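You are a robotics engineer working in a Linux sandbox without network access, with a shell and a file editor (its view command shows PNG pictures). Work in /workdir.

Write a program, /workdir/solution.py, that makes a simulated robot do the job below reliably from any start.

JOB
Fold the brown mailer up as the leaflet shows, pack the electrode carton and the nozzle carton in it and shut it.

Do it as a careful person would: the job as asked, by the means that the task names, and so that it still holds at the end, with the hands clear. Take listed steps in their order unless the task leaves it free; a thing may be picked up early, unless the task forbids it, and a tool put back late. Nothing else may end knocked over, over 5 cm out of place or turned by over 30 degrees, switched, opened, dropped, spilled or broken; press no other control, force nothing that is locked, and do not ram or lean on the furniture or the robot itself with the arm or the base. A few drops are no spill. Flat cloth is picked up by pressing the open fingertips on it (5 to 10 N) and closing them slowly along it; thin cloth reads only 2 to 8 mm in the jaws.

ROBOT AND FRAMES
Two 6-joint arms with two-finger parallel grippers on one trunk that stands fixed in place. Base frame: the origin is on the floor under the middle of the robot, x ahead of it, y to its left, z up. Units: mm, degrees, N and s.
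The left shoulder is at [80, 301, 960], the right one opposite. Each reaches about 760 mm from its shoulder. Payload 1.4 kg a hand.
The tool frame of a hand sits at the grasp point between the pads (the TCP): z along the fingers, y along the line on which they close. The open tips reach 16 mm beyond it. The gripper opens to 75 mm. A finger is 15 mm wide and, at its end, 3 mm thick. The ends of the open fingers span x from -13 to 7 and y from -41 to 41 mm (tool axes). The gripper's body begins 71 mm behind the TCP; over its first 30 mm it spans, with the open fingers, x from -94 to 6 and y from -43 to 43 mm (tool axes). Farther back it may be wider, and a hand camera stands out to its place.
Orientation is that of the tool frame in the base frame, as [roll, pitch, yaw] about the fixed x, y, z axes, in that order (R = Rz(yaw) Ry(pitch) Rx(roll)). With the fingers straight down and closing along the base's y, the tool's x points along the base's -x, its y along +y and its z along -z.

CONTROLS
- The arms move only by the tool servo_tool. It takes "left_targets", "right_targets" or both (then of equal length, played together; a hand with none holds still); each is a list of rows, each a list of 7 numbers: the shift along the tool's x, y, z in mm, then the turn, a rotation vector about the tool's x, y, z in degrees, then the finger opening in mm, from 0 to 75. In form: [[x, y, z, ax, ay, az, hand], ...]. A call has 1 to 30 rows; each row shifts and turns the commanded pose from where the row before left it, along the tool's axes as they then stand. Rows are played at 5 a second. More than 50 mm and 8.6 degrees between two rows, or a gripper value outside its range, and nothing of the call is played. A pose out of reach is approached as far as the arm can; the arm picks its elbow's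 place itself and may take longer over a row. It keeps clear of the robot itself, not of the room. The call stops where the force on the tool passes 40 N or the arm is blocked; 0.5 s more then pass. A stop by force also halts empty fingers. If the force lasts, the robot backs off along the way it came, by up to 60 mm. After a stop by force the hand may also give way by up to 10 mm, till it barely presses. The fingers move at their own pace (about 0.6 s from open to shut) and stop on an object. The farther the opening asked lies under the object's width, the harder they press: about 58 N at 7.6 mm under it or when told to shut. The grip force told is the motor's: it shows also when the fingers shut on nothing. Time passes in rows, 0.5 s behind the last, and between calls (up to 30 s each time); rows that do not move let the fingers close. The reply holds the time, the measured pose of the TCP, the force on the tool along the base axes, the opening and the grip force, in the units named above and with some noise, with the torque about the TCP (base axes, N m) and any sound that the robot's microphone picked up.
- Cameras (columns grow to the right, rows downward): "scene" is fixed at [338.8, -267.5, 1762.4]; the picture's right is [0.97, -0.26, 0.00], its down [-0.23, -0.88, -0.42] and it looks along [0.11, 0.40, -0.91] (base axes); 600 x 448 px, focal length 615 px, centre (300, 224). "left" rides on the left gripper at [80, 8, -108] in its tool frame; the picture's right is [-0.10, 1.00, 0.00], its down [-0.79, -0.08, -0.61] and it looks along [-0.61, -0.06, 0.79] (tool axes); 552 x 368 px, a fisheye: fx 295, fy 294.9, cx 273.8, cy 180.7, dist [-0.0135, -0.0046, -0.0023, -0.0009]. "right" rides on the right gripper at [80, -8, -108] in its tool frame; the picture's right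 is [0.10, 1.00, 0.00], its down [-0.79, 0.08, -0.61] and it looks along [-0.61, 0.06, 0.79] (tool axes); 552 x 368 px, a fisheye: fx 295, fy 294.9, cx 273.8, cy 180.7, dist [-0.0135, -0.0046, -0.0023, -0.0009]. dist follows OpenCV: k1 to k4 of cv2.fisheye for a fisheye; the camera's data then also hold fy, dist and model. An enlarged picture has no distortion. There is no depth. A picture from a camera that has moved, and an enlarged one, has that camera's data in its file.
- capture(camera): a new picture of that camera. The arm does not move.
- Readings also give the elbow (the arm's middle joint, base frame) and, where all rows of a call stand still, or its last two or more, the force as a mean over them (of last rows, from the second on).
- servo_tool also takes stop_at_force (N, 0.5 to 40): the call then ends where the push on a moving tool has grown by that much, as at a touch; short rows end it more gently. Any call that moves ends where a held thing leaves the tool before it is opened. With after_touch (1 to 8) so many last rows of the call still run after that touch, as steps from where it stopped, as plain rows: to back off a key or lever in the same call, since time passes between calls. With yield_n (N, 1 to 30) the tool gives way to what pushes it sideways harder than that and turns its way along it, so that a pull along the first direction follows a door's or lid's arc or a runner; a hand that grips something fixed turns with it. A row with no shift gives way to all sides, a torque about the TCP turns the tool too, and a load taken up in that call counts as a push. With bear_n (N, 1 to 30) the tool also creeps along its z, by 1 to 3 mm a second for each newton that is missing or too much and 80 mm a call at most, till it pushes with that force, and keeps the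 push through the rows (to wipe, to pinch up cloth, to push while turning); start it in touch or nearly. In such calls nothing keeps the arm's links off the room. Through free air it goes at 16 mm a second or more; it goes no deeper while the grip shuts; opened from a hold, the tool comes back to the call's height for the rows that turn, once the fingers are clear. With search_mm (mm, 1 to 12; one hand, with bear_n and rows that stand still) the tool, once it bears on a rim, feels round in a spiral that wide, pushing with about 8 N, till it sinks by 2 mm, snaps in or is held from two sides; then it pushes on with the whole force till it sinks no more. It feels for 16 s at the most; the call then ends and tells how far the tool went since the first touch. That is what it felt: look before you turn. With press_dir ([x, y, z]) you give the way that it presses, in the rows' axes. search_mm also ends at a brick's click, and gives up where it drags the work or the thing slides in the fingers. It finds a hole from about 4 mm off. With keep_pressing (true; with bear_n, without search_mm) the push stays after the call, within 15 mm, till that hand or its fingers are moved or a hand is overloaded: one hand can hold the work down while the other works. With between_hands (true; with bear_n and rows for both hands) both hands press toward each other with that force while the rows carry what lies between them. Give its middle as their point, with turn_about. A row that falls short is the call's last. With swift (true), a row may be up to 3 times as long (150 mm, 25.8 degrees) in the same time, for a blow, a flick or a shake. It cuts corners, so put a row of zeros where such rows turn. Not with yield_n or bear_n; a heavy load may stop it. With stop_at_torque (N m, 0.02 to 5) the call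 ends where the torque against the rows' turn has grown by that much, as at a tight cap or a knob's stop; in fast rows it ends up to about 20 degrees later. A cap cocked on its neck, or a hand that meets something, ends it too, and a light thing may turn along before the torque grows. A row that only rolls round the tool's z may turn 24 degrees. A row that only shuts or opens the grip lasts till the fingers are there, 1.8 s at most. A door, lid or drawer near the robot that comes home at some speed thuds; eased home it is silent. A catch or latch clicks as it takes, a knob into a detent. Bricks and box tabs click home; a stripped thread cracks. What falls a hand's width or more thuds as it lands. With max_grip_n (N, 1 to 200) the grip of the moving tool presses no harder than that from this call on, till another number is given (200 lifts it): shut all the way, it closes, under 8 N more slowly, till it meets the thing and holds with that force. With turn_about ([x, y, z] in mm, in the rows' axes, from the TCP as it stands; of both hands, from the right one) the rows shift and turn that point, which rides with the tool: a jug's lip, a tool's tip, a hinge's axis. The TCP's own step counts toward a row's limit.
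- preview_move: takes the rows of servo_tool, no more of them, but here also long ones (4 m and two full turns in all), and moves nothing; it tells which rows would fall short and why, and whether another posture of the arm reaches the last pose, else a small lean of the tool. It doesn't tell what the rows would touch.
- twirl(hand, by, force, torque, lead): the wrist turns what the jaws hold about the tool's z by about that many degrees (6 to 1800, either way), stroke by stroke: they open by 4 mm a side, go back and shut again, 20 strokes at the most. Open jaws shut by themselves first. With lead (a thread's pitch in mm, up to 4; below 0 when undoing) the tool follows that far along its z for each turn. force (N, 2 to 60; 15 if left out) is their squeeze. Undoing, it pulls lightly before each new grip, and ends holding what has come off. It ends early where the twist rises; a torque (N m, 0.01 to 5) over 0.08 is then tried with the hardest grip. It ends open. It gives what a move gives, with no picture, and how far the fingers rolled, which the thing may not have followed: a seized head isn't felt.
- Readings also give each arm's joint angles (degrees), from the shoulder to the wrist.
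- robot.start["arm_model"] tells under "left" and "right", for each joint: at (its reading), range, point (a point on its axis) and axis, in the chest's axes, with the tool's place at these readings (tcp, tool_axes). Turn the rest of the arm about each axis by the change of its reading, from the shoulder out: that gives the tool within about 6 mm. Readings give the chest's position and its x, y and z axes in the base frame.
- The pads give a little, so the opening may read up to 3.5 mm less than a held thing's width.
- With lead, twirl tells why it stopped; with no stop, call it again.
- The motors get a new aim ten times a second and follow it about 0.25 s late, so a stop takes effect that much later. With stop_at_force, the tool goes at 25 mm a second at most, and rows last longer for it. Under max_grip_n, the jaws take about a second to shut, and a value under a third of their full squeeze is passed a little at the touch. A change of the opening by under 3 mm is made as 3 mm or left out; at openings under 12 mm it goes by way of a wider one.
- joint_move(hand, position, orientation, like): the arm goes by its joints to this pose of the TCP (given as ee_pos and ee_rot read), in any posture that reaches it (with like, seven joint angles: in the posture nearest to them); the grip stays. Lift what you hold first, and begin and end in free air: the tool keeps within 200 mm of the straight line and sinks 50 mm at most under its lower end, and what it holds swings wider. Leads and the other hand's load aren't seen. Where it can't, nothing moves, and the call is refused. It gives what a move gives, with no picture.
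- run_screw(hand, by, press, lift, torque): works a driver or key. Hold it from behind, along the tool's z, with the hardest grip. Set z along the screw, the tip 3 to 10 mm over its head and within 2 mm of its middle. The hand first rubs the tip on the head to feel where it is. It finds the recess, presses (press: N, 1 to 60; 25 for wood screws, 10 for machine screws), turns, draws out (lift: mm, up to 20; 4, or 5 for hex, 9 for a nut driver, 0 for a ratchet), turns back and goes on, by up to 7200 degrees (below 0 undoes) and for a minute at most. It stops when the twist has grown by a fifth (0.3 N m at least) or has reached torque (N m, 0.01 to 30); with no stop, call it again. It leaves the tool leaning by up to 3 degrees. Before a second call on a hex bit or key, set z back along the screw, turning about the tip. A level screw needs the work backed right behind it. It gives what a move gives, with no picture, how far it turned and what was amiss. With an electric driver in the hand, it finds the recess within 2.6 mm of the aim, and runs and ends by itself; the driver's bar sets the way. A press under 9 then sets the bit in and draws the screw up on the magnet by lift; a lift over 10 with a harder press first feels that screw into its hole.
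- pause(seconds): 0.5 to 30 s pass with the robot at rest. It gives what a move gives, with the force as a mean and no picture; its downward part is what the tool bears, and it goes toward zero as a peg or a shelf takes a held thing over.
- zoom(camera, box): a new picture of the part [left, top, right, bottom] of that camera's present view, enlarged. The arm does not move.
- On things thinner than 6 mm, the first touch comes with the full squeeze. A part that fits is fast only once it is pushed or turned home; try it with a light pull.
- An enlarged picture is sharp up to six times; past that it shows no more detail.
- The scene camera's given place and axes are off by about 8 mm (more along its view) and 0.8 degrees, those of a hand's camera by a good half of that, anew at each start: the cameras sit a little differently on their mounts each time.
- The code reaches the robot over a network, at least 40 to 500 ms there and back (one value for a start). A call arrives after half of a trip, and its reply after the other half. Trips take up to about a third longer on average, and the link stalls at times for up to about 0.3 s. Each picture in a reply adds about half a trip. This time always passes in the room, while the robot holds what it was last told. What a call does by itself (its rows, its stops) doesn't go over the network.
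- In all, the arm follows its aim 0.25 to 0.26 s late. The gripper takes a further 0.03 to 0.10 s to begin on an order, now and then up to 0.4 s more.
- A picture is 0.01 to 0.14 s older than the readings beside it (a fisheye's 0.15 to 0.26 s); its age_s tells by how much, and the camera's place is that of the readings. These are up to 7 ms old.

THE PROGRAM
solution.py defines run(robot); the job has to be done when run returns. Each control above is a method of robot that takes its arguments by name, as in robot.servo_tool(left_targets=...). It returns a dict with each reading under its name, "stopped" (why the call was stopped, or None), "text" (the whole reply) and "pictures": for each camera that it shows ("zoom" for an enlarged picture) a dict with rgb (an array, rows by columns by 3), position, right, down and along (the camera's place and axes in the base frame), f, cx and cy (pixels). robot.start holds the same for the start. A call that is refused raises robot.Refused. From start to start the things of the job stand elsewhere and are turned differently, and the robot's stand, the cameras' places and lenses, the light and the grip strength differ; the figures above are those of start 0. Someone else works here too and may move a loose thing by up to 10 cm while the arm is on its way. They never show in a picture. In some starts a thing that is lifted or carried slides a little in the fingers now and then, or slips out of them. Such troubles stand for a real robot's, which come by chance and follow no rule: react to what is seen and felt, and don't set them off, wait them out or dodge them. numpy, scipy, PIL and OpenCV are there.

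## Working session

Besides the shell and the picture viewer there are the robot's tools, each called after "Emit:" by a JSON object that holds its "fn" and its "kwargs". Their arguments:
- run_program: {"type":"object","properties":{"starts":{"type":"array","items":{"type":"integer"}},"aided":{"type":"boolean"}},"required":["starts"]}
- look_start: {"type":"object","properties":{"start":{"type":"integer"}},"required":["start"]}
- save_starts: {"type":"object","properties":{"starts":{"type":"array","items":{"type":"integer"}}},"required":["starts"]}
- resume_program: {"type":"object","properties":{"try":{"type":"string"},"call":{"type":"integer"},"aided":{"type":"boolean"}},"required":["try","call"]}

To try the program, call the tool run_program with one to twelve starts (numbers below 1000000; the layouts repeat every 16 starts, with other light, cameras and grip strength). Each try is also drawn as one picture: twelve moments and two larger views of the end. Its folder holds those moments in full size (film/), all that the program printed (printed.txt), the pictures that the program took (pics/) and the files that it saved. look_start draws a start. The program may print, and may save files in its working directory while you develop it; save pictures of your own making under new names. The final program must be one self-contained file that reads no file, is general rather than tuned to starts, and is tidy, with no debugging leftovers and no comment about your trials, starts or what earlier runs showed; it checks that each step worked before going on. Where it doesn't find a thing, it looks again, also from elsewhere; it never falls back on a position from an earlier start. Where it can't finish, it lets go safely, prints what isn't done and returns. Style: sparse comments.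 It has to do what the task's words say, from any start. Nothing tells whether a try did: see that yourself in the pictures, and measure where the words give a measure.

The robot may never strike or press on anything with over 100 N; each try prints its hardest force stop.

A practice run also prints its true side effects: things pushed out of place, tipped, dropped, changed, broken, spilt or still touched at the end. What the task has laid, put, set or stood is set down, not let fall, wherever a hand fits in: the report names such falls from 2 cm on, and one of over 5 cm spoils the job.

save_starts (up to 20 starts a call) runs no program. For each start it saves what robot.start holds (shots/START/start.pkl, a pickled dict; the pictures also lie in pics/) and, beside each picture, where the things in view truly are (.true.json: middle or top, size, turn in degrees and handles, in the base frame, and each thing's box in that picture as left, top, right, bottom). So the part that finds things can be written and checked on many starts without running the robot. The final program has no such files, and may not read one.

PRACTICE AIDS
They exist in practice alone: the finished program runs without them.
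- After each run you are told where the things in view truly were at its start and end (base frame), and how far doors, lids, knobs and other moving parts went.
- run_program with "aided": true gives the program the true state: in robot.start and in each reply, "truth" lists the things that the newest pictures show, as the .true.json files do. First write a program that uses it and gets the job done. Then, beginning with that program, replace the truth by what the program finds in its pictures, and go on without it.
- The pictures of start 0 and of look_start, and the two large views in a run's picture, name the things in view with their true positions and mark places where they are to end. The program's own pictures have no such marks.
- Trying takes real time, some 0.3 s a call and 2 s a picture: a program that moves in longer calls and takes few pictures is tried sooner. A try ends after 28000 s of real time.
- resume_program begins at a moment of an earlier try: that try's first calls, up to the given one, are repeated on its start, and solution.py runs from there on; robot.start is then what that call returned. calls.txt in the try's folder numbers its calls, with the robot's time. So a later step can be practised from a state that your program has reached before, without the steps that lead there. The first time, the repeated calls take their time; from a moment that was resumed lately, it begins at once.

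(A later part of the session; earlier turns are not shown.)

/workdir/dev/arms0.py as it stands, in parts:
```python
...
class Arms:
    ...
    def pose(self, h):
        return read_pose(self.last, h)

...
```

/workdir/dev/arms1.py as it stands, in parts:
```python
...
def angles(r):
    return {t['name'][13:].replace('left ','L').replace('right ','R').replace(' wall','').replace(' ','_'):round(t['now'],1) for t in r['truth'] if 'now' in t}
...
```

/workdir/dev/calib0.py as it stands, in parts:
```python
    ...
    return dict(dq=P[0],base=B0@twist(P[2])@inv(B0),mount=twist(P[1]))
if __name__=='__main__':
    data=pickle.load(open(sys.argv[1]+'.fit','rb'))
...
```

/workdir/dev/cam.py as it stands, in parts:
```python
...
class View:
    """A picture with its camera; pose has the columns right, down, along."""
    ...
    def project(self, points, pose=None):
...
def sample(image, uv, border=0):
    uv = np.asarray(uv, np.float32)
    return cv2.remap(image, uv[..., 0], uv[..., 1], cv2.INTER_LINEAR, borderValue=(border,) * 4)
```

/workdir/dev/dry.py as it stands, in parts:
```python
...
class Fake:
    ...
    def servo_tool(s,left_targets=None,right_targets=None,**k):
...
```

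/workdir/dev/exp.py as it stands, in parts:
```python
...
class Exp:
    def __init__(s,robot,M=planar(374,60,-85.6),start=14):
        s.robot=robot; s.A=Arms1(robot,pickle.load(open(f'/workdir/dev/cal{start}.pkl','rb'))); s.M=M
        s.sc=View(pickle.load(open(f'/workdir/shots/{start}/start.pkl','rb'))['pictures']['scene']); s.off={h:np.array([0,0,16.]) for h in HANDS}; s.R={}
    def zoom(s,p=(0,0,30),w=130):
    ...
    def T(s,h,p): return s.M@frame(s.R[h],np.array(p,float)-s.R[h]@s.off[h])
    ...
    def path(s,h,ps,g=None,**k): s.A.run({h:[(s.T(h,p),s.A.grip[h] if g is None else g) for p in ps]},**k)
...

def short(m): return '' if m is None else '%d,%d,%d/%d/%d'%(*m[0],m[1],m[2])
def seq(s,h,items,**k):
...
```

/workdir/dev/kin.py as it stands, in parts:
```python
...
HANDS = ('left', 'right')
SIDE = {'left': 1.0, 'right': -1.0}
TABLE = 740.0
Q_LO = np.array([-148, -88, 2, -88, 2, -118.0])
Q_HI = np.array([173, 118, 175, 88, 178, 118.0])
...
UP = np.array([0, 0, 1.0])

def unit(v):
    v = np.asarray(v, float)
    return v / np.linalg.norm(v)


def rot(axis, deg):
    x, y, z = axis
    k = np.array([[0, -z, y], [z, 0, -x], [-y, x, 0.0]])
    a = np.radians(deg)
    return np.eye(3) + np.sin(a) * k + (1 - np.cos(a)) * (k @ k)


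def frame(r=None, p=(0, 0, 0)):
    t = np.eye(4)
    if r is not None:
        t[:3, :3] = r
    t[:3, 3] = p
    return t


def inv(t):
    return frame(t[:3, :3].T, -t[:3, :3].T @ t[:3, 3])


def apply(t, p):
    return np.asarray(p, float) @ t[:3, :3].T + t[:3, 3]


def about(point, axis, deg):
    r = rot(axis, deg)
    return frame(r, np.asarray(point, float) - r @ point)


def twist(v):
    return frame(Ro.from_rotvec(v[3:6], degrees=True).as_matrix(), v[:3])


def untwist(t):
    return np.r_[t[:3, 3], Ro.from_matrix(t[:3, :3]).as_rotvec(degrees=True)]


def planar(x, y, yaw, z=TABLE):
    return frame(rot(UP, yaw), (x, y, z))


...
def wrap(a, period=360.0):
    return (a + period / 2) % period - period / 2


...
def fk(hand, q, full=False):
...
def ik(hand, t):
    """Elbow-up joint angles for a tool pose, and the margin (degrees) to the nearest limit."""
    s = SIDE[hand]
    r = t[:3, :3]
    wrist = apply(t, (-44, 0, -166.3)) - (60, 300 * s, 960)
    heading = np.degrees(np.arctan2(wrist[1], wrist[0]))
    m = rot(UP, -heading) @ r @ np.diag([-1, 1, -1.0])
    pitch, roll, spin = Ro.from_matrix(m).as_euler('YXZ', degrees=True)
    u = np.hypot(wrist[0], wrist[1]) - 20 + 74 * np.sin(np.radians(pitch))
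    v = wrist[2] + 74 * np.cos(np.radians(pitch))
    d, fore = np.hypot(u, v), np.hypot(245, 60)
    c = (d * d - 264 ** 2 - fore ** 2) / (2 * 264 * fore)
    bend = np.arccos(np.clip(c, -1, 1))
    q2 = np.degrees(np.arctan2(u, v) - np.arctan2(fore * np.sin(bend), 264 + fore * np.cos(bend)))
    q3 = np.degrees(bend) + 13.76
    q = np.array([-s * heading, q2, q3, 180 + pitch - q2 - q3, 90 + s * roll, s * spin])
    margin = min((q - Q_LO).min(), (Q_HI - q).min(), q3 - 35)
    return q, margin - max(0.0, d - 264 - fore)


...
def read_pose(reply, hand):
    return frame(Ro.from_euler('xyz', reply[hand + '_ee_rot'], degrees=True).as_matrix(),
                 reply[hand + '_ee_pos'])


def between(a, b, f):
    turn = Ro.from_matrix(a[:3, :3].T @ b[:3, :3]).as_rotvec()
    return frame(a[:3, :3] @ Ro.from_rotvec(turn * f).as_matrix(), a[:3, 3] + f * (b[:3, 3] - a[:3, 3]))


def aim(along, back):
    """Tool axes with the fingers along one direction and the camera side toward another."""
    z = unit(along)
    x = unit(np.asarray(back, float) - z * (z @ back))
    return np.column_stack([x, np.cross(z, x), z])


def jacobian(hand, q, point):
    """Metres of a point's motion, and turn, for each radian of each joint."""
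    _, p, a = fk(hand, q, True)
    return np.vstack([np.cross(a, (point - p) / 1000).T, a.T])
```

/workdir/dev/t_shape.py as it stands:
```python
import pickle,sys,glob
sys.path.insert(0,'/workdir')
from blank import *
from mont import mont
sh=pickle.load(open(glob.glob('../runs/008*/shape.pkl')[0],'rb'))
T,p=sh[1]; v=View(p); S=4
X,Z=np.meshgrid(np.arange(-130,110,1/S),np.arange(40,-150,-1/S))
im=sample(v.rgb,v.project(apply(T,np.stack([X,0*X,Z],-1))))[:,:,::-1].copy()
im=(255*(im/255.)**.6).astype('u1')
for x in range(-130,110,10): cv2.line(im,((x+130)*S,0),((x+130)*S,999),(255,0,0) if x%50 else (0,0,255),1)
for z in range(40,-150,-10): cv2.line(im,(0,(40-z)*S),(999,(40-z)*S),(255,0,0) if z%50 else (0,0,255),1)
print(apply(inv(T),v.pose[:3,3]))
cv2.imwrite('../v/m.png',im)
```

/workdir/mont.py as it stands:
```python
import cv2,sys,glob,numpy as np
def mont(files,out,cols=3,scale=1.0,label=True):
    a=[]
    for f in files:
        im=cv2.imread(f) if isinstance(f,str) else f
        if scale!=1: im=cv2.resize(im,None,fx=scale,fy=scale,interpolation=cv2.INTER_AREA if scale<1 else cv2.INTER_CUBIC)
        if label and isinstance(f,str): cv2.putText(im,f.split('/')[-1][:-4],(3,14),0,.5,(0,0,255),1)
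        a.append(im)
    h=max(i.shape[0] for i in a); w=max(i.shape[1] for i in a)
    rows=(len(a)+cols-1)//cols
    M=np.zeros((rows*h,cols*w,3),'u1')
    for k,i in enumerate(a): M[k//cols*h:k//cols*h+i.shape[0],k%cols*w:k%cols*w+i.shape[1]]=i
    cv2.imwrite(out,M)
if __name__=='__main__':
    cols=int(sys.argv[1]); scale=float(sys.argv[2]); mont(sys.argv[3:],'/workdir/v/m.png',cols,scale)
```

Emit:
{"fn": "resume_program", "kwargs": {"try": "006_start14", "call": 1, "aided": true}}

```text
start 14: the program ran to its end; ended at 75 s after 33 calls; force stops 0; side effects: sp box front is still touched; picture: runs/020_start14/film.png
truly, at the start (base frame, mm): brown mailer middle [374.0, 60.0, 741.0], turned -86.0 degrees; electrode carton middle [340.0, 415.0, 748.0], turned 61.0 degrees; brown mailer inside top [378.0, 61.0, 743.0], turned -86.0 degrees; nozzle carton middle [440.0, -198.0, 748.0], turned 62.0 degrees; brown mailer left wall top middle [362.0, 211.0, 741.0], turned to -0.0 degrees (shut 90.0, open 0.0); brown mailer left outer wall middle [365.0, 178.0, 741.0], turned to -0.0 degrees (shut 90.0, open 0.0); brown mailer right front ear middle [303.0, -53.0, 741.0], turned to -0.0 degrees (shut 90.0, open 0.0); brown mailer left inner wall middle [360.0, 243.0, 741.0], turned to -0.0 degrees (shut 90.0, open 0.0); brown mailer left front ear middle [286.0, 161.0, 741.0], turned to -0.0 degrees (shut 90.0, open 0.0); brown mailer left back ear middle [445.0, 174.0, 741.0], turned to 0.0 degrees (shut 90.0, open 0.0); brown mailer front wall middle [293.0, 54.0, 741.0], turned to 0.0 degrees (shut 90.0, open 0.0); brown mailer right outer wall middle [383.0, -57.0, 741.0], turned to -0.0 degrees (shut 90.0, open 0.0); brown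 mailer right wall top middle [385.0, -90.0, 741.0], turned to -0.0 degrees (shut 90.0, open 0.0); brown mailer right inner wall middle [388.0, -122.0, 741.0], turned to -0.0 degrees (shut 90.0, open 0.0); brown mailer back wall middle [455.0, 67.0, 741.0], turned to -0.0 degrees (shut 90.0, open 0.0); brown mailer left lid wing middle [526.0, 171.0, 741.0], turned to 0.0 degrees (shut 90.0, open 0.0)
truly, at the end (base frame, mm): brown mailer middle [422.0, 58.0, 743.0], turned -84.0 degrees; electrode carton middle [340.0, 415.0, 748.0], turned 61.0 degrees; brown mailer inside top [426.0, 59.0, 745.0], turned -84.0 degrees; nozzle carton middle [441.0, -199.0, 748.0], turned 61.0 degrees; brown mailer front wall middle [342.0, 49.0, 742.0], turned to 3.3 degrees (shut 90.0, open 0.0); brown mailer right front ear middle [355.0, -57.0, 742.0], turned to 0.4 degrees (shut 90.0, open 0.0); brown mailer right outer wall middle [435.0, -59.0, 743.0], turned to 0.3 degrees (shut 90.0, open 0.0); brown mailer left front ear middle [331.0, 156.0, 742.0], turned to 0.1 degrees (shut 90.0, open 0.0); brown mailer right wall top middle [439.0, -92.0, 744.0], turned to -0.1 degrees (shut 90.0, open 0.0); brown mailer right inner wall middle [443.0, -123.0, 744.0], turned to -0.1 degrees (shut 90.0, open 0.0); brown mailer left outer wall middle [409.0, 176.0, 743.0], turned to 0.3 degrees (shut 90.0, open 0.0); brown mailer back wall middle [503.0, 67.0, 745.0], turned to -1.9 degrees (shut 90.0, open 0.0); brown mailer right back ear middle [513.0, -39.0, 745.0], turned to 0.2 degrees (shut 90.0, open 0.0); brown mailer left wall top middle [405.0, 208.0, 744.0], turned to -0.1 degrees (shut 90.0, open 0.0); brown mailer left back ear middle [489.0, 174.0, 745.0], turned to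 0.1 degrees (shut 90.0, open 0.0); brown mailer left inner wall middle [402.0, 240.0, 744.0], turned to -0.0 degrees (shut 90.0, open 0.0)
truly, parts that move: brown mailer left wall top turns from 90 (shut) to 0 (open) degrees: -0 at the start, -0.1 to -0 on the way, -0.1 at the end; brown mailer left outer wall turns from 90 (shut) to 0 (open) degrees: -0 at the start, -0 to 0.4 on the way, 0.3 at the end; brown mailer right front ear turns from 90 (shut) to 0 (open) degrees: -0 at the start, -0 to 0.4 on the way, 0.4 at the end; brown mailer left inner wall turns from 90 (shut) to 0 (open) degrees: -0 at the start, -0 to -0 on the way, -0 at the end; brown mailer left front ear turns from 90 (shut) to 0 (open) degrees: -0 at the start, -0 to 0.1 on the way, 0.1 at the end; brown mailer left back ear turns from 90 (shut) to 0 (open) degrees: 0 at the start, 0 to 0.1 on the way, 0.1 at the end; brown mailer front wall turns from 90 (shut) to 0 (open) degrees: 0 at the start, 0 to 27.2 on the way, 3.3 at the end; brown mailer right outer wall turns from 90 (shut) to 0 (open) degrees: -0 at the start, -0 to 0.4 on the way, 0.3 at the end
down [ 44.9 -80.7  -2.6] [-0.7  0.9 16.5] g 74.8 0.1 374,60,741/-86/0 {}
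close [ 45.9 -82.6  -2.7] [-1.7 -1.3 15.5] g 63.5 12.4 370,60,741/-86/0 {}
lift [ 47.4 -51.7  -3.4] [-2.8 -1.7 23.8] g 62.9 9.6 370,60,741/-86/0 {'front': 13.3}
rel [ 48.1 -52.9  -3.6] [-3.   0.5 25. ] g 69.4 0.1 370,60,741/-86/0 {}
grip [ 48.3 -52.5  -4. ] [-2.4 -2.7 24.6] g 63.2 16.2 370,60,741/-86/0 {}
lift [ 46.4 -50.1  -2.4] [-2.6  1.6 22.8] g 59.9 0.1 370,60,741/-86/0 {}
rel [ 46.4 -52.1  -2.2] [-2.4  2.  23.2] g 69.1 0.1 370,60,741/-86/0 {}
grip [ 48.9 -52.6  -4.1] [-3.2 -2.5 24.1] g 63.2 16.0 370,60,741/-86/0 {}
lift [ 47.  -51.4  -2.3] [-3.4  0.9 22.7] g 62.1 9.0 370,60,741/-86/0 {'front': 25.3}
rel [ 46.9 -52.7  -2.6] [-2.8  2.4 23.8] g 69.4 0.1 370,60,741/-86/0 {'front': 6.5}
grip [ 48.5 -52.7  -3.9] [-2.9 -2.6 24.3] g 62.6 12.4 370,60,741/-86/0 {'front': 6.6}
lift [ 47.1 -51.6  -2.7] [-3.3  0.9 23.1] g 61.8 6.5 370,60,741/-86/0 {'front': 27.2}
rel [ 47.6 -52.8  -2.7] [-3.2  2.4 23.3] g 69.1 0.1 370,60,741/-86/0 {'front': 8.4}
40 [ 48.3 -63.1  -3. ] [-3.4 -6.1 27. ] g 62.4 16.8 370,60,741/-86/0 {'front': 9.7}
25 [ 49.1 -69.3  -2.2] [-4.3 -7.9 28.8] g 62.4 15.9 370,59,741/-86/0 {'front': 11.0}
12 [ 49.2 -74.9  -1.5] [-4.5 -8.7 29.8] g 62.1 17.4 371,59,741/-86/0 {'front': 12.9}
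('pinch', 0) [ 50.7 -60.2   3. ] [-1.6 -4.2 11.7] g 28.1 27.6 406,60,742/-85/0 {'front': 7.4}
free [ 45.4 -52.6   4.1] [-1.   0.2 -1.1] g 50.2 0.1 412,60,742/-85/1 {'front': 6.8}
('pinch', 12) [ 46.  -52.6   8.9] [-2.7 -3.8 18.7] g 30.0 28.0 412,59,741/-85/0 {'front': 17.7}
free [ 46.  -53.1   5.6] [-1.6  0.9  0.3] g 50.0 0.1 414,59,742/-84/1 {'front': 6.5}
('pinch', 24) [ 45.9 -49.3   0.5] [-1.   0.3  4.9] g 0.0 45.5 415,59,743/-84/2 {'front': 2.0, 'back': -1.9}
free [ 47.7 -58.9   7.7] [-1.1  0.1  1.3] g 50.2 0.1 422,58,743/-84/2 {'front': 2.8, 'back': -2.0}
20s [ 47.4 -57.    7.8] [-1.1  0.2  1. ] g 50.2 0.0 422,58,743/-84/2 {'front': 3.3, 'back': -1.9}
```

```bash
cd /workdir; python3 - <<'E'
import pickle,sys,json
sys.path.insert(0,'dev')
from exp import *
import cv2
A=[];b=[]
for n in range(16):
    s=pickle.load(open(f'shots/{n}/start.pkl','rb')); v=View(s['pictures']['scene']); c=v.pose[:3,3]
    xs=np.arange(60,420,1.); Y=np.arange(-150,150,5.)
    P=np.dstack([*np.meshgrid(xs,Y,indexing='ij'),np.full((len(xs),len(Y)),740.)])
    im=sample(v.rgb,v.project(P)).mean(2); p=np.median(im,1)
    dark=p<70; k=np.where(dark[:200])[0]
    print(n,c.round(),round(v.f),xs[k.max()] if len(k) else None,s['left_ee_pos'],s['right_ee_pos'],s['chest position'])
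E
python3 mont.py 2 1.4 shots/15/pics/000_scene.png shots/5/pics/000_scene.png
```

```text
0 [ 339. -268. 1762.] 615 151.0 [322.5, 322.7, 952.7] [303.3, -386.1, 951.0] [0.1, -0.1, 959.9]
1 [ 124.   54. 1824.] 550 259.0 [278.5, 434.1, 980.2] [298.0, -558.9, 952.9] [0.0, -0.1, 959.9]
2 [ 326.  -42. 1894.] 440 139.0 [260.7, 464.2, 1012.8] [329.3, -523.1, 952.9] [0.1, -0.1, 960.1]
3 [ 320.  -17. 1849.] 530 153.0 [382.0, 251.0, 951.8] [313.4, -115.5, 952.2] [-0.1, -0.0, 960.0]
4 [ 337.  215. 1854.] 572 179.0 [251.7, 472.9, 1016.6] [268.4, -449.3, 1017.3] [-0.3, -0.0, 960.0]
5 [ 188.  220. 1825.] 333 163.0 [346.4, 270.4, 952.7] [271.0, -40.1, 975.5] [0.1, 0.1, 959.9]
6 [  80. -306. 2029.] 615 211.0 [266.0, 65.6, 986.0] [354.0, -175.8, 952.7] [0.1, 0.0, 960.0]
7 [ 312.   24. 1878.] 498 259.0 [310.1, 548.1, 953.5] [259.3, -85.0, 1016.2] [-0.1, -0.2, 960.2]
8 [ 167.  124. 1864.] 456 162.0 [254.3, 590.5, 953.1] [379.1, -440.7, 950.5] [0.1, 0.1, 960.1]
9 [ 213.  248. 1802.] 458 149.0 [370.0, 459.1, 950.5] [326.8, -222.9, 986.2] [-0.1, 0.0, 959.9]
10 [ 226.  374. 1783.] 507 173.0 [306.0, 551.5, 952.9] [260.0, -82.2, 1005.2] [0.0, -0.1, 959.9]
11 [ 160. -202. 1804.] 542 259.0 [286.4, 423.5, 995.9] [229.0, -497.5, 976.0] [-0.1, -0.0, 960.0]
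12 [ 240.  320. 1729.] 534 168.0 [258.6, 464.4, 1013.3] [257.9, -92.4, 998.8] [0.0, -0.1, 960.0]
13 [ 118.   11. 1788.] 560 247.0 [347.7, 187.9, 951.8] [314.5, -113.1, 951.8] [0.0, 0.1, 960.0]
14 [ 240.  -10. 1743.] 502 216.0 [345.0, 192.1, 951.6] [267.2, -54.6, 951.7] [0.0, -0.0, 959.9]
15 [ 250. -780. 1343.] 557 152.0 [327.2, 70.9, 951.9] [251.2, -106.4, 1016.3] [0.0, 0.1, 959.9]
```

View /workdir/v/m.png

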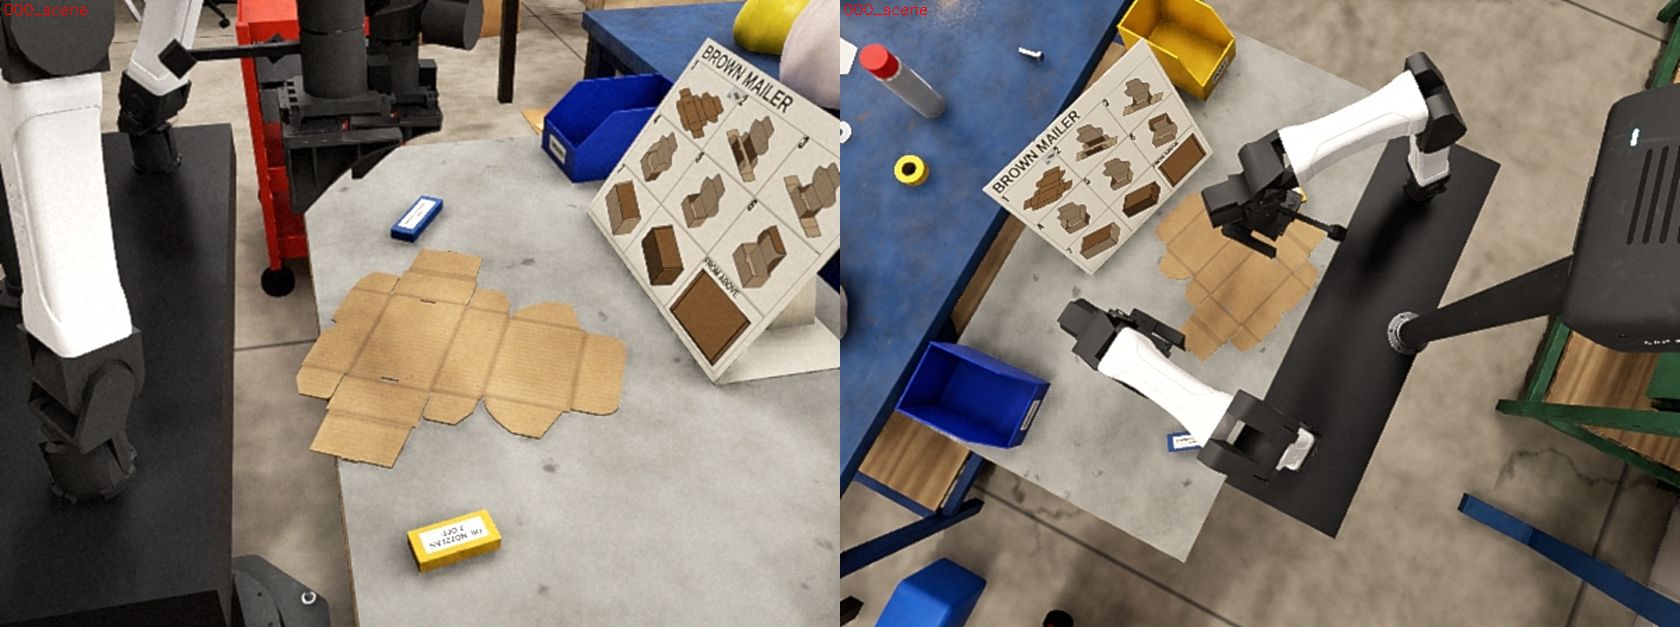

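```bash
cd /workdir/dev; cat > t_reach.py <<'E'
from kin import *
np.set_printoptions(precision=0,suppress=True,linewidth=170)
def lean(out,cam,t,psi):
    out=np.array([*out,0.]); cam=np.array([*cam,0.])
    return rot(np.cross(out,UP),t)@aim(-(np.cos(np.radians(psi))*UP+np.sin(np.radians(psi))*cam),cam)
def tmax(h,M,p,out,cam,psi,g=62):
    for t in range(-3,80):
        R=lean(out,cam,t,psi); y=-g/2*np.sign(lean(out,cam,0,psi)[:2,1]@out)
        q,m=ik(h,M@frame(R,np.array(p)-R@[0,y,16]))
        if m<5: return t-1
    return t
for yaw in (-90,-110,-130):
  for X0 in (330,370,410,450):
    print('front',yaw,X0,[[tmax('right',planar(X0,y0,yaw),(65,-48,3),(0,-1),(1,0),psi) for psi in (0,15,30)] for y0 in (50,0,-50,-100)])
for X0 in (330,370,410):
    print('back ear',X0,[[tmax('right',planar(X0,y0,-90),(104,46,3),(0,1),c,psi) for c,psi in (((1,0),0),((1,0),20),((-1,0),0),((-1,0),-20))] for y0 in (50,0,-50,-100)])
for X0 in (370,410,450):
    print('side',X0,[[tmax('right',planar(X0,y0,-90),(146,-25,3),(1,0),(0,-1),psi) for psi in (0,15,30)] for y0 in (0,)])
E
python3 t_reach.py
```

```text
front -90 330 [[40, 50, 60], [44, 52, 59], [47, 53, 58], [50, 54, 57]]
front -90 370 [[33, 43, 53], [38, 46, 53], [41, 47, 52], [44, 47, 51]]
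front -90 410 [[27, 37, 46], [32, 39, 47], [35, 41, 46], [38, 42, 45]]
front -90 450 [[20, 30, 39], [26, 33, 40], [29, 35, 40], [32, 36, 39]]
front -110 330 [[53, 68, 79], [56, 67, 77], [57, 66, 75], [58, 65, 72]]
front -110 370 [[45, 61, 75], [48, 61, 72], [50, 60, 69], [51, 59, 66]]
front -110 410 [[36, 54, 69], [41, 54, 67], [43, 54, 64], [45, 53, 61]]
front -110 450 [[24, 45, 62], [32, 47, 60], [36, 47, 58], [38, 47, 55]]
front -130 330 [[75, 79, 79], [73, 79, 79], [72, 79, 79], [70, 79, 79]]
front -130 370 [[68, 79, 79], [67, 79, 79], [66, 77, 79], [64, 74, 79]]
front -130 410 [[58, 79, 79], [59, 76, 79], [58, 72, 79], [57, 69, 79]]
front -130 450 [[37, 72, 79], [48, 70, 79], [50, 66, 79], [50, 63, 75]]
back ear 330 [[79, 67, -4, -4], [75, 61, -4, 55], [69, 57, 59, 54], [62, 54, 55, 55]]
back ear 370 [[79, 69, -4, 62], [75, 64, 11, 60], [70, 60, 62, 58], [65, 58, 59, 59]]
back ear 410 [[-4, 71, -4, 66], [76, 67, 69, 64], [72, 64, 65, 63], [68, 62, 63, 63]]
side 370 [[50, 61, 70]]
side 410 [[46, 59, 70]]
side 450 [[41, 57, 71]]
```

```bash
mkdir -p /workdir/src && cd /workdir/src && cp ../dev/kin.py ../dev/cam.py . && cat > shapes.py <<'E'
from kin import *
import cv2
from scipy.spatial import ConvexHull

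# The blank's frame: origin under the middle of its floor, x along the long side, y toward the lid.
CARD = 3.0
EAR = [(85, 55.2), (129, 55.2), (132.7, 59), (132.7, 93), (108, 107.4), (85, 109.3)]
WING = [(76.8, 113.5), (86, 115), (95, 119), (104, 125.5), (113, 135.5), (121, 146), (127.7, 156.5),
        (127.7, 187), (76.8, 204.7)]
INNER = [(154, -49), (211.7, -46), (211.7, -10), (214.7, -8), (214.7, 8), (211.7, 10), (211.7, 46), (154, 49)]
END = {1: 'right', -1: 'left'}


def mirrored(half):
    return half + [(-x, y) for x, y in half[::-1]]


def make_panels():
    """name: (parent, a point of its crease, the crease's axis, outline in the flat blank), parents first."""
    panels = {
        'floor': (None, None, None, mirrored([(88.3, -51.5), (88.3, 51.5)])),
        'front': ('floor', (0, -51.5), (-1, 0),
                  mirrored([(3, -100.7), (8.5, -104.5), (11, -111), (85, -111), (85, -51.5)])),
        'back': ('floor', (0, 51.5), (1, 0), mirrored([(85, 51.5), (85, 109.8)])),
        'lid': ('back', (0, 109.8), (1, 0), mirrored([(76.8, 109.8), (76.8, 210)])),
        'tuck': ('lid', (0, 210), (1, 0),
                 mirrored([(73, 210), (73, 241), (71.4, 249), (66.8, 256), (60, 260.6), (52, 262.2)])),
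    }
    for s, end in END.items():
        for name, parent, x, outline in (
                ('front ear', 'front', 85, [(x, -y) for x, y in EAR[::-1]]),
                ('back ear', 'back', 85, EAR),
                ('wing', 'lid', 76.8, WING),
                ('outer', 'floor', 88.3, [(88.3, -53.3), (147.3, -53.3), (147.3, 53.3), (88.3, 53.3)]),
                ('top', end + ' outer', 147.3, [(147.3, -49.3), (154, -49), (154, 49), (147.3, 49.3)]),
                ('inner', end + ' top', 154, INNER)):
            panels[f'{end} {name}'] = (parent, (s * x, 0), (0, -s), [(s * a, b) for a, b in outline][::s])
    return {k: (p, c, a, np.array(o, float)) for k, (p, c, a, o) in panels.items()}


PANELS = make_panels()


def panel_frames(pose, folds):
    """Where each panel's flat-blank coordinates lie once the creases are folded by these angles."""
    out = {}
    for name, (parent, crease, axis, _) in PANELS.items():
        out[name] = pose if parent is None else out[parent] @ about((*crease, CARD / 2), (*axis, 0), folds.get(name, 0))
    return out


def level(points, z):
    return np.column_stack([points, np.full(len(points), float(z))])


def fill(outline, step):
    """Points on and inside a polygon."""
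    rim = [a + (b - a) * f for a, b in zip(outline, np.roll(outline, -1, 0))
           for f in np.arange(0, 1, 1 / np.ceil(np.linalg.norm(b - a) / step))]
    lo, hi = outline.min(0), outline.max(0)
    grid = np.mgrid[lo[0]:hi[0]:step, lo[1]:hi[1]:step].reshape(2, -1).T
    contour = outline.astype(np.float32)
    return np.array(rim + [p for p in grid if cv2.pointPolygonTest(contour, tuple(p), True) > step / 3])


PANEL_POINTS = {name: level(fill(p[3], 7.0), CARD / 2) for name, p in PANELS.items()}


def mailer_points(pose, folds):
    return np.concatenate([apply(t, PANEL_POINTS[name]) for name, t in panel_frames(pose, folds).items()])


def block(x0, x1, y0, y1, z0, z1):
    return np.array([(x, y, z) for x in (x0, x1) for y in (y0, y1) for z in (z0, z1)], float)


def faces(corners):
    return np.unique(ConvexHull(corners).equations.round(5), axis=0)


def shell(x0, x1, y0, y1, z0, z1, step):
    """Points on the faces of a block."""
    axes = [np.linspace(a, b, int((b - a) / step) + 2) for a, b in ((x0, x1), (y0, y1), (z0, z1))]
    p = np.stack(np.meshgrid(*axes), -1).reshape(-1, 3)
    return p[((p == (x0, y0, z0)) | (p == (x1, y1, z1))).any(1)]


TIP = 16.0
FINGER_RINGS = [block(x, 6.5, 0, thick, z, z) for z, x, thick in
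                ((TIP, -5.5, 3), (-7, -28, 6), (-29, -53, 14), (-54, -94, 24), (-71, -94, 24))]
FINGER = [np.concatenate(pair) for pair in zip(FINGER_RINGS, FINGER_RINGS[1:])]
BODY = {hand: [block(-94, 6, -43, 43, -95, -71), block(-94, -74, -15, 15, -125, -95),
               block(-20, 80, 8 * s - 5, 8 * s + 5, -127, -117), block(70, 101, 8 * s - 15, 8 * s + 15, -137, -100)]
        for hand, s in SIDE.items()}
FINGER_FACES = [faces(part) for part in FINGER]
BODY_FACES = {hand: [faces(part) for part in parts] for hand, parts in BODY.items()}
SHELF = shell(60, 160, -410, 410, 830, 893, 20)


def links(hand, q):
    """The tool's pose and the arm behind the gripper as capsules (end, end, radius)."""
    tool, p, a = fk(hand, q, True)
    wrist = apply(tool, (-44, 0, -166.3))
    ahead = a[4] * SIDE[hand]
    knee = p[2] + 50 * unit(np.cross(p[3] - p[2], a[2]))
    return tool, [(apply(tool, (-44, 0, -115)), wrist, 31), (wrist, wrist + 70 * ahead, 34),
                  (p[3] - 15 * a[3], p[3] + 15 * a[3], 38), (p[3], wrist + 55 * ahead, 25), (knee, p[3], 38),
                  (p[2] - 20 * a[2], p[2] + 20 * a[2], 52)]


def finger_gap(tool, grip, points):
    local = (points - tool[:3, 3]) @ tool[:3, :3]
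    local[:, 1] = abs(local[:, 1]) - grip / 2
    return np.min([(local @ f[:, :3].T + f[:, 3]).max(1) for f in FINGER_FACES], 0)


def arm_gap(hand, q, grip, points):
    """The least distance between an arm and some points, below zero where they lie inside it."""
    tool, capsules = links(hand, q)
    gap = np.inf
    for a, b, radius in capsules:
        along = np.clip((points - a) @ (b - a) / ((b - a) @ (b - a)), 0, 1)
        gap = min(gap, np.linalg.norm(points - a - along[:, None] * (b - a), axis=1).min() - radius)
    local = (points - tool[:3, 3]) @ tool[:3, :3]
    near = (abs(local - (0, 0, -60)) < (150, 110, 130)).all(1)
    if near.any():
        gap = min(gap, finger_gap(tool, grip, points[near]).min(),
                  *((local[near] @ f[:, :3].T + f[:, 3]).max(1).min() for f in BODY_FACES[hand]))
    return min(gap, 50.0)


def hand_corners(hand, grip):
    finger = np.concatenate(FINGER_RINGS)[::2] + (0, grip / 2, 0)
    return np.concatenate([finger, finger * (1, -1, 1)] + BODY[hand])


def height_over_table(hand, q, grip):
    tool, capsules = links(hand, q)
    return min(apply(tool, hand_corners(hand, grip))[:, 2].min(), *(min(a[2], b[2]) - r for a, b, r in capsules)) - TABLE


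BALL = np.array([unit(v) for v in np.mgrid[-1:2, -1:2, -1:2].reshape(3, -1).T if v.any()])


def arm_points(hand, q, grip):
    """Points that outline an arm."""
    tool, capsules = links(hand, q)
    corners = hand_corners(hand, grip)
    halfway = [(corners[:-k] + corners[k:]) / 2 for k in (1, 2, 4)]
    balls = [a + (b - a) * f + r * BALL for a, b, r in capsules
             for f in np.linspace(0, 1, int(np.linalg.norm(b - a) / 35) + 2)]
    return np.concatenate([apply(tool, np.concatenate([corners] + halfway))] + balls)
E
cat > rig.py <<'E'
from shapes import *

STIFFNESS = np.array([240, 240, 240, 22, 20, 15.0])
OTHER = {'left': 'right', 'right': 'left'}
FINGERS_DOWN = np.diag([-1, 1, -1.0])
PARK = {hand: frame(FINGERS_DOWN, (270, 440 * s, 970)) for hand, s in SIDE.items()}


class Trouble(Exception):
    pass


class Way:
    """A pose of the tool, its opening, and the force that it is to exert at a point."""

    def __init__(self, pose, grip, force=None, at=None):
        self.pose, self.grip, self.force = pose, float(np.clip(grip, 0, 75)), force
        self.at = pose[:3, 3] if at is None else at


class Arm:
    """Maps between an arm's readings and where it truly is."""

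    def __init__(self, hand, start):
        self.hand = hand
        self.offsets, self.base, self.mount = np.zeros(6), np.eye(4), np.eye(4)
        self.command, self.grip = read_pose(start, hand), float(start[hand + '_grip_width'])

    def true(self, reading):
        return self.base @ fk(self.hand, ik(self.hand, reading)[0] + self.offsets)

    def joints_for(self, way):
        q = ik(self.hand, inv(self.base) @ way.pose)[0]
        if way.force is not None:
            q = q + np.degrees(jacobian(self.hand, q, way.at)[:3].T @ way.force / STIFFNESS)
        return q - self.offsets

    def margin(self, way):
        return min(ik(self.hand, inv(self.base) @ way.pose)[1] + 2, joint_margin(self.joints_for(way)))


class Rig:
    def __init__(self, robot):
        self.robot, self.last = robot, robot.start
        self.arms = {hand: Arm(hand, robot.start) for hand in HANDS}
        self.things = np.zeros((0, 3))
        self.sounds = []
        self.random = np.random.default_rng(0)

    def pose(self, hand):
        return self.arms[hand].true(read_pose(self.last, hand))

    def width(self, hand):
        return self.last[hand + '_grip_width']

    def squeeze(self, hand):
        return self.last[hand + '_grasp_force']

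    def force(self, hand):
        return np.array(self.last.get(hand + '_mean force', self.last[hand + '_ft_force']), float)

    def resync(self, hand):
        """The command is the measured pose plus the joints' deflection under the measured load."""
        reading = read_pose(self.last, hand)
        q = ik(hand, reading)[0]
        load = np.r_[self.last[hand + '_ft_force'], self.last[hand + '_wrist_torque']]
        self.arms[hand].command = fk(hand, q - np.degrees(jacobian(hand, q, reading[:3, 3]).T @ load / STIFFNESS))

    def play(self, tracks, **options):
        """tracks: for each hand one (commanded pose, opening) a row. Tells whether all were played."""
        for first in range(0, len(next(iter(tracks.values()))), 30):
            rows = {}
            for hand, track in tracks.items():
                arm, rows[hand + '_targets'] = self.arms[hand], []
                for pose, grip in track[first:first + 30]:
                    rows[hand + '_targets'].append([*untwist(inv(arm.command) @ pose).round(4).tolist(), grip])
                    arm.command, arm.grip = pose, grip
            self.last = self.robot.servo_tool(**rows, **options)
            self.sounds += [key + str(value) for key, value in self.last.items() if 'click' in key + str(value)[:200]]
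            if self.last['stopped'] or 'out of reach' in self.last['text']:
                log('INTERRUPTED', self.last['stopped'], [k for k in self.last if 'reach' in k])
                for hand in tracks:
                    self.resync(hand)
                return False
        return True

    def rows(self, hand, ways, step, turn):
        arm = self.arms[hand]
        track, pose, grip = [], arm.command, arm.grip
        for way in ways:
            if arm.margin(way) < 0.5:
                raise Trouble(f'the {hand} hand cannot reach {way.pose[:3, 3].round()}')
            goal = fk(hand, arm.joints_for(way))
            d = untwist(inv(pose) @ goal)
            n = max(1, int(np.ceil(max(np.linalg.norm(d[:3]) / step, np.linalg.norm(d[3:]) / turn))))
            track += [(between(pose, goal, (i + 1) / n), way.grip) for i in range(n)]
            pose, grip = goal, way.grip
        return track

    def move(self, hand, ways, step=12.0, turn=6.0, hold=0, **options):
        track = self.rows(hand, ways, step, turn)
        return self.play({hand: track + track[-1:] * hold}, **options)

    def obstacles(self, hand):
        other = OTHER[hand]
        q = ik(other, self.pose(other))[0]
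        return np.concatenate([self.things, SHELF, arm_points(other, q, self.width(other))])

    def clearance(self, hand, q, grip, points):
        return min(arm_gap(hand, q, grip, points), height_over_table(hand, q, grip))

    def route(self, hand, start, goal, grip, room=18.0):
        """Joint angles to pass on a free way, or None. Near its ends the way may be as tight as they are."""
        points = self.obstacles(hand)
        ends = [(fk(hand, q), self.clearance(hand, q, grip, points) - 2) for q in (start, goal)]
        probes = hand_corners(hand, grip)[::5]

        def free(a, b):
            n = int(abs(b - a) @ (7, 7, 6, 4, 3.5, 1.8) / 20) + 2
            for f in sorted(np.arange(1, n + 1) / n, key=lambda f: (f * 2.618) % 1):
                q = a + (b - a) * f
                at = apply(fk(hand, q), probes)
                need = min(room, *(gap + 0.2 * np.linalg.norm(at - apply(end, probes), axis=1).max() for end, gap in ends))
                if self.clearance(hand, q, grip, points) < need:
                    return False
            return True

        def outlets(q):
            pose = fk(hand, q)
            back, side = -pose[:3, 2], np.array([0, SIDE[hand], 0])
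            shifts = [60 * UP, 60 * back, 130 * UP, 80 * side + 60 * UP, 120 * back, 150 * side + 120 * UP]
            shifts += list(self.random.normal((-20, 50 * SIDE[hand], 70), 60, (8, 3)))
            found = [ik(hand, frame(None, shift) @ pose) for shift in shifts]
            return [q] + [v for v, margin in found if margin > 3 and free(q, v)]

        if free(start, goal):
            return [goal]
        pairs = [(a, b) for bs in [outlets(goal)] for a in outlets(start) for b in bs]
        pairs.sort(key=lambda p: abs(p[0] - start).max() + abs(p[1] - p[0]).max() + abs(goal - p[1]).max())
        for a, b in pairs[1:40]:
            if free(a, b):
                return [a, b, goal]
        park = ik(hand, PARK[hand])[0]
        for a, b in pairs[:40]:
            if free(a, park) and free(park, b):
                return [a, park, b, goal]
        return None

    def travel(self, hand, pose, grip=None, hold=0):
        arm = self.arms[hand]
        way = Way(pose, arm.grip if grip is None else grip)
        if arm.margin(way) < 0.5:
            raise Trouble(f'the {hand} hand cannot reach {pose[:3, 3].round()}')
        start, goal = ik(hand, self.pose(hand))[0], ik(hand, pose)[0]
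        stations = self.route(hand, start, goal, max(way.grip, min(arm.grip, self.width(hand))))
        if stations is None:
            raise Trouble(f'the {hand} hand has no free way to {pose[:3, 3].round()}')
        q, track = ik(hand, arm.command)[0], []
        for station in stations:
            if station is start:
                continue
            target = arm.joints_for(Way(fk(hand, station), 0))
            for n in range(1, 80):
                poses = [fk(hand, q + (target - q) * i / n) for i in range(n + 1)]
                steps = np.array([untwist(inv(a) @ b) for a, b in zip(poses, poses[1:])])
                if (np.linalg.norm(steps.reshape(-1, 2, 3), axis=2) < (42, 8.3)).all():
                    break
            track += [(p, way.grip) for p in poses[1:]]
            q = target
        if not self.play({hand: track + track[-1:] * hold}):
            raise Trouble(f'the {hand} hand was stopped on its way')

    def park(self, hand):
        if np.linalg.norm(self.pose(hand)[:3, 3] - PARK[hand][:3, 3]) > 20:
            self.travel(hand, PARK[hand])
E
python3 - <<'E'
s=open('kin.py').read()
s=s.replace("""    margin = min((q - Q_LO).min(), (Q_HI - q).min(), q3 - 35)
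    return q, margin - max(0.0, d - 264 - fore)
""","""    return q, joint_margin(q) - max(0.0, d - 264 - fore)


def joint_margin(q):
    return min((q - Q_LO).min(), (Q_HI - q).min(), q[2] - 30)
""")
s=s.replace("def unit(v):","def log(*words):\n    print(*words)\n\n\ndef unit(v):",1)
open('kin.py','w').write(s)
E
grep -rh -i "sound\|click\|thud" ../runs/*/printed.txt | head
```

```text
(no output)
```

```bash
cd /workdir/src && cat > fold.py <<'E'
from rig import *

SPRING = 19.0
X, Y = np.array([1.0, 0, 0]), np.array([0, 1.0, 0])


def sin(deg):
    return np.sin(np.radians(deg))


def cos(deg):
    return np.cos(np.radians(deg))


def leaning(camera, lean):
    """Tool axes with the fingers down and the hand leaning toward its camera's side."""
    return aim(-cos(lean) * UP - sin(lean) * camera, camera)


def slanted(toward, lean, camera):
    """Tool axes with the fingers down and the hand leaning toward any side."""
    return rot(np.cross(UP, unit(toward)), lean) @ leaning(unit(camera), 0)


class Folder:
    def __init__(self, rig):
        self.rig, self.pose, self.folds = rig, None, {}

    def way(self, axes, point, grip, offset=(0.5, 0, TIP), press=0.0):
        """The point `offset` of the tool at a point in the mailer's frame."""
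        pose = self.pose @ frame(axes, np.asarray(point, float) - axes @ offset)
        return Way(pose, grip, -press * UP, apply(self.pose, point))

    def where(self, hand, offset=(0.5, 0, TIP)):
        return apply(inv(self.pose) @ self.rig.pose(hand), offset)

    def refresh(self):
        self.rig.things = mailer_points(self.pose, self.folds)

    def approach(self, hand, way, back=(0, 0, 25), hold=0):
        self.refresh()
        self.rig.travel(hand, frame(None, self.pose[:3, :3] @ back) @ way.pose, way.grip, hold=hold)

    def raise_flap(self, hand, hinge, out, camera, lean, length, stroke, strokes):
        """One fingertip bears down beside the crease, the other grips the flap's edge, and the hand rolls.
        Each stroke leaves the flap standing higher. Returns the pivot and the angle that the flap keeps."""
        rig, hinge = self.rig, np.array([*hinge, 0.0])
        upright = leaning(camera, lean)
        inner = -np.sign(upright[:, 1] @ out)
        corner = np.clip(0.5 + lean / 5, -3.5, 4.5)

        def axes(roll):
            return rot(np.cross(out, UP), roll) @ upright

        def on_pivot(roll, grip, width=None, press=22):
            return self.way(axes(roll), pivot, grip, (corner, inner * (grip if width is None else width) / 2, TIP), press)

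        def astride(z, grip, press=0):
            middle = hinge + out * (length + min(6, (75 - length - 3) / 2) - 37.5) + z * UP
            return self.way(axes(-2.6), middle, grip, (corner, 0, TIP), press)

        self.approach(hand, astride(0, 75))
        rig.move(hand, [astride(5, 75), astride(1.5, 75, 16)], step=10, hold=2); self.show('down', hand)
        rig.move(hand, [astride(1.5, length - 1, 16)], hold=3, max_grip_n=14); self.show('close', hand)
        width = rig.width(hand)
        pivot = self.where(hand, (corner, inner * width / 2, TIP))
        spare, angle = width - length, 0.0
        for i in range(strokes):
            if i:
                span = spare + length * cos(angle)
                rig.move(hand, [on_pivot(0, length + 11)], turn=8)
                rig.move(hand, [on_pivot(0, span - 6, span)], hold=3); self.show('grip', hand)
                width = rig.width(hand)
            rig.move(hand, [on_pivot(stroke, width - 6, width - 1)], turn=4, hold=1); self.show('roll', hand)
            angle += stroke + (0 if i else 2.6) - SPRING
            rig.move(hand, [on_pivot(stroke, length + 11)], hold=2); self.show('free', hand)
        return on_pivot, angle

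    def front_wall(self):
        rig, hand = self.rig, 'right'
        on_pivot, angle = self.raise_flap(hand, (55, -51.5), -Y, X, 15, 59.5, 38, 3)
        rig.move(hand, [on_pivot(0, 60)], turn=8)
        rig.move(hand, [on_pivot(0, 30, press=15), on_pivot(0, 0, 6, press=10)], hold=5, max_grip_n=30); self.show('pinch', hand)
        base = self.where(hand)
        for roll in (19,):
            rig.move(hand, [self.way(rot(-X, roll) @ leaning(X, 15), base, 0, press=4)], turn=4, hold=2); self.show('over', hand)
            rig.move(hand, [self.way(rot(-X, roll - SPRING) @ leaning(X, 15), base + 2 * UP, 0)], hold=1); self.show('back', hand)
            rig.move(hand, [self.way(rot(-X, roll - SPRING) @ leaning(X, 15), base + 3 * UP, 24)], hold=2); self.show('free', hand)
        rig.move(hand, [self.way(leaning(X, 15), base + 80 * UP, 24)], step=25); self.show('up', hand)
        self.folds['front'] = 90

    def back_wall(self):
        rig, hand = self.rig, 'right'
        on_pivot, angle = self.raise_flap(hand, (104, 51.5), Y, -X, 0, 56.3, 48, 2)
        away = on_pivot(48, 67, press=0)
        rig.move(hand, [away, Way(away.pose @ frame(None, (0, 0, -50)), 67)]); self.show('away', hand)
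        self.folds['back'] = angle
E
cat > ../dev/lab.py <<'E'
import sys,pickle,os
sys.path.insert(0,'/workdir/src')
from fold import *
np.set_printoptions(precision=1,suppress=True,linewidth=170)
def tname(n): return n[13:].replace(' wall top',' top').replace(' wall','').replace('lid wing','wing').replace('tuck flap','tuck').replace('lid tuck','tuck').replace('lid flap','tuck')
def angles(r): return {tname(t['name']):round(t['now'],1) for t in r.get('truth',[]) if 'now' in t}
def truepose(r):
    m=[t for t in r.get('truth',[]) if t['name']=='brown mailer']
    return m[0] if m else None
def ab(k): return k.replace('left ','L').replace('right ','R').replace('front ear','fe').replace('back ear','be')
class Count:
    def __init__(s,robot,n=0): s.r=robot; s.n=n; s.start=robot.start; s.Refused=robot.Refused
    def __getattr__(s,k):
        f=getattr(s.r,k)
        def g(**a): r=f(**a); s.n+=1; return r
        return g
class Lab(Folder):
    seen={}
    def show(s,tag,h):
        r=s.rig.last; m=truepose(r); a=angles(r)
        ch={ab(k):v for k,v in a.items() if abs(v-s.seen.get(k,0))>.9}; s.seen.update({k:v for k,v in a.items() if ab(k) in ch})
        P='' if m is None else '%d,%d,%d/%d/%d'%(*m['centre'],m['yaw'],m['tilt'])
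        extra=[f'{k}={v}' for k,v in r.items() if 'sound' in k or 'heard' in k or 'click' in k]
        print(s.rig.robot.n,tag,s.where(h).round().astype(int),(s.rig.force(h)@s.pose[:3,:3]).round().astype(int),'g%.1f/%d'%(s.rig.width(h),s.rig.squeeze(h)),P if P!=s.seen.get('P') else '',' '.join(f'{k}={v}' for k,v in ch.items()),*extra); s.seen['P']=P
    def zoom(s,w=150):
        from cam import View
        u,v=View(s.scene).project(apply(s.pose,(0,20,40))); s.rig.last=s.rig.robot.zoom(camera='scene',box=[int(u-w),int(v-w*.75),int(u+w),int(v+w*.75)])
    def cap(s,h): s.rig.last=s.rig.robot.capture(camera=h)
    def sync(s):
        s.zoom(); m=truepose(s.rig.last)
        if m:
            ax=[t['axis'] for t in s.rig.last['truth'] if t['name'].endswith('outer wall')]
            yaw=m['yaw']
            if ax: y2=yaw+wrap(np.degrees(np.arctan2(ax[0][1],ax[0][0]))-90-yaw,180); yaw=(yaw+2*y2)/3
            s.pose=planar(*m['centre'][:2],yaw)
        s.folds.update(angles(s.rig.last))
    def save(s,tag):
        pickle.dump(dict(arms=s.rig.arms,pose=s.pose,folds=s.folds,n=s.rig.robot.n,scene=s.scene,seen=s.seen),open(tag+'.pkl','wb')); print('SAVED',tag,s.rig.robot.n)
def begin(robot,state=None,start=14):
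    robot=Count(robot,1); J=Lab(Rig(robot))
    if state:
        d=pickle.load(open(state,'rb')); J.rig.arms=d['arms']; J.pose=d['pose']; J.folds=d['folds']; robot.n=d['n']; J.scene=d['scene']; J.seen=d['seen']
        if hasattr(robot.r,'place'): robot.r.place(J)
    else:
        cal=pickle.load(open(f'/workdir/dev/cal{start}.pkl','rb'))
        for h in HANDS: a=J.rig.arms[h]; a.offsets=cal[h]['dq']; a.base=frame(None,(0,0,3 if h=='right' else 1))@cal[h]['base']; a.mount=cal[h]['mount']
        J.scene=pickle.load(open(f'/workdir/shots/{start}/start.pkl','rb'))['pictures']['scene']; J.pose=planar(374,60,-85.6)
    return J
E
cat > ../dev/dry.py <<'E'
import sys,pickle,importlib.util,os,time
sys.path.insert(0,'/workdir/src')
from rig import *
class Fake:
    class Refused(Exception): pass
    def __init__(s,start):
        s.start=pickle.load(open(f'/workdir/shots/{start}/start.pkl','rb')); s.start['truth']=[]
        s.g={h:75 for h in HANDS}; s.T={h:frame(FINGERS_DOWN,(260,480*SIDE[h],980)) for h in HANDS}; s.t=0; s.n=0; s.start.update({k:v for k,v in s.reply().items() if k!='pictures'})
    def place(s,J):
        for h in HANDS: s.T[h]=J.rig.arms[h].command; s.g[h]=J.rig.arms[h].grip
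        J.rig.last=s.reply()
    def reply(s):
        r={'stopped':None,'text':'','t':s.t,'truth':[],'pictures':{}}; s.n+=1
        for h in HANDS:
            r[h+'_ee_pos']=s.T[h][:3,3]; r[h+'_ee_rot']=Ro.from_matrix(s.T[h][:3,:3]).as_euler('xyz',degrees=True)
            r[h+'_mean force']=r[h+'_ft_force']=r[h+'_wrist_torque']=[0,0,0]; r[h+'_grip_width']=s.g[h]+4*(20<s.g[h]<65); r[h+'_grasp_force']=0
        return r
    def servo_tool(s,left_targets=None,right_targets=None,**k):
        rows={'left':left_targets,'right':right_targets}; worst={}
        for i in range(len(left_targets or right_targets)):
            s.t+=.2
            for h in HANDS:
                if rows[h]:
                    row=np.array(rows[h][i]); assert np.linalg.norm(row[:3])<=50 and np.linalg.norm(row[3:6])<=8.6
                    s.T[h]=s.T[h]@twist(row[:6]); s.g[h]=row[6]; q,m=ik(h,s.T[h]); o=OTHER[h]
                    for k,v,lim in (('limit',m,4),('other',arm_gap(h,q,s.g[h],arm_points(o,ik(o,s.T[o])[0],s.g[o])),20),('shelf',arm_gap(h,q,s.g[h],SHELF),20)):
                        if v<lim: worst[k]=min(worst.get(k,99),round(v))
        s.t+=.7
        if worst: print('DRY: call',s.n,worst)
        return s.reply()
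    def pause(s,seconds): s.t+=seconds; return s.reply()
    def capture(s,camera): r=s.reply(); r['pictures']={camera:s.start['pictures'][camera]}; return r
    def zoom(s,camera,box): r=s.reply(); r['pictures']={'zoom':s.start['pictures'][camera]}; return r
if __name__=='__main__':
    spec=importlib.util.spec_from_file_location('sol','/workdir/solution.py'); m=importlib.util.module_from_spec(spec); spec.loader.exec_module(m)
    os.chdir('/tmp'); f=Fake(int(sys.argv[1])); t=time.time(); m.run(f); print('calls',f.n,'time',round(f.t),'cpu',round(time.time()-t))
E
mkdir -p ../old; cd ../dev; mv arms0.py arms1.py exp.py model.py viz.py kin.py cam.py t_kin.py t_shape.py t_reach.py ../old/; cp blank.py t_cal.py calib0.py ../old/
cd /workdir; cat > solution.py <<'E'
import sys; sys.path.insert(0,'/workdir/dev')
from lab import *
def run(robot):
    J=begin(robot); J.sync()
    J.front_wall(); J.sync(); J.save('front')
    J.back_wall(); J.sync(); J.save('back'); print(J.folds)
E
python3 dev/dry.py 14 | grep "DRY\|calls"
```

```text
DRY: call 31 {'limit': 3}
calls 33 time 62 cpu 1
```

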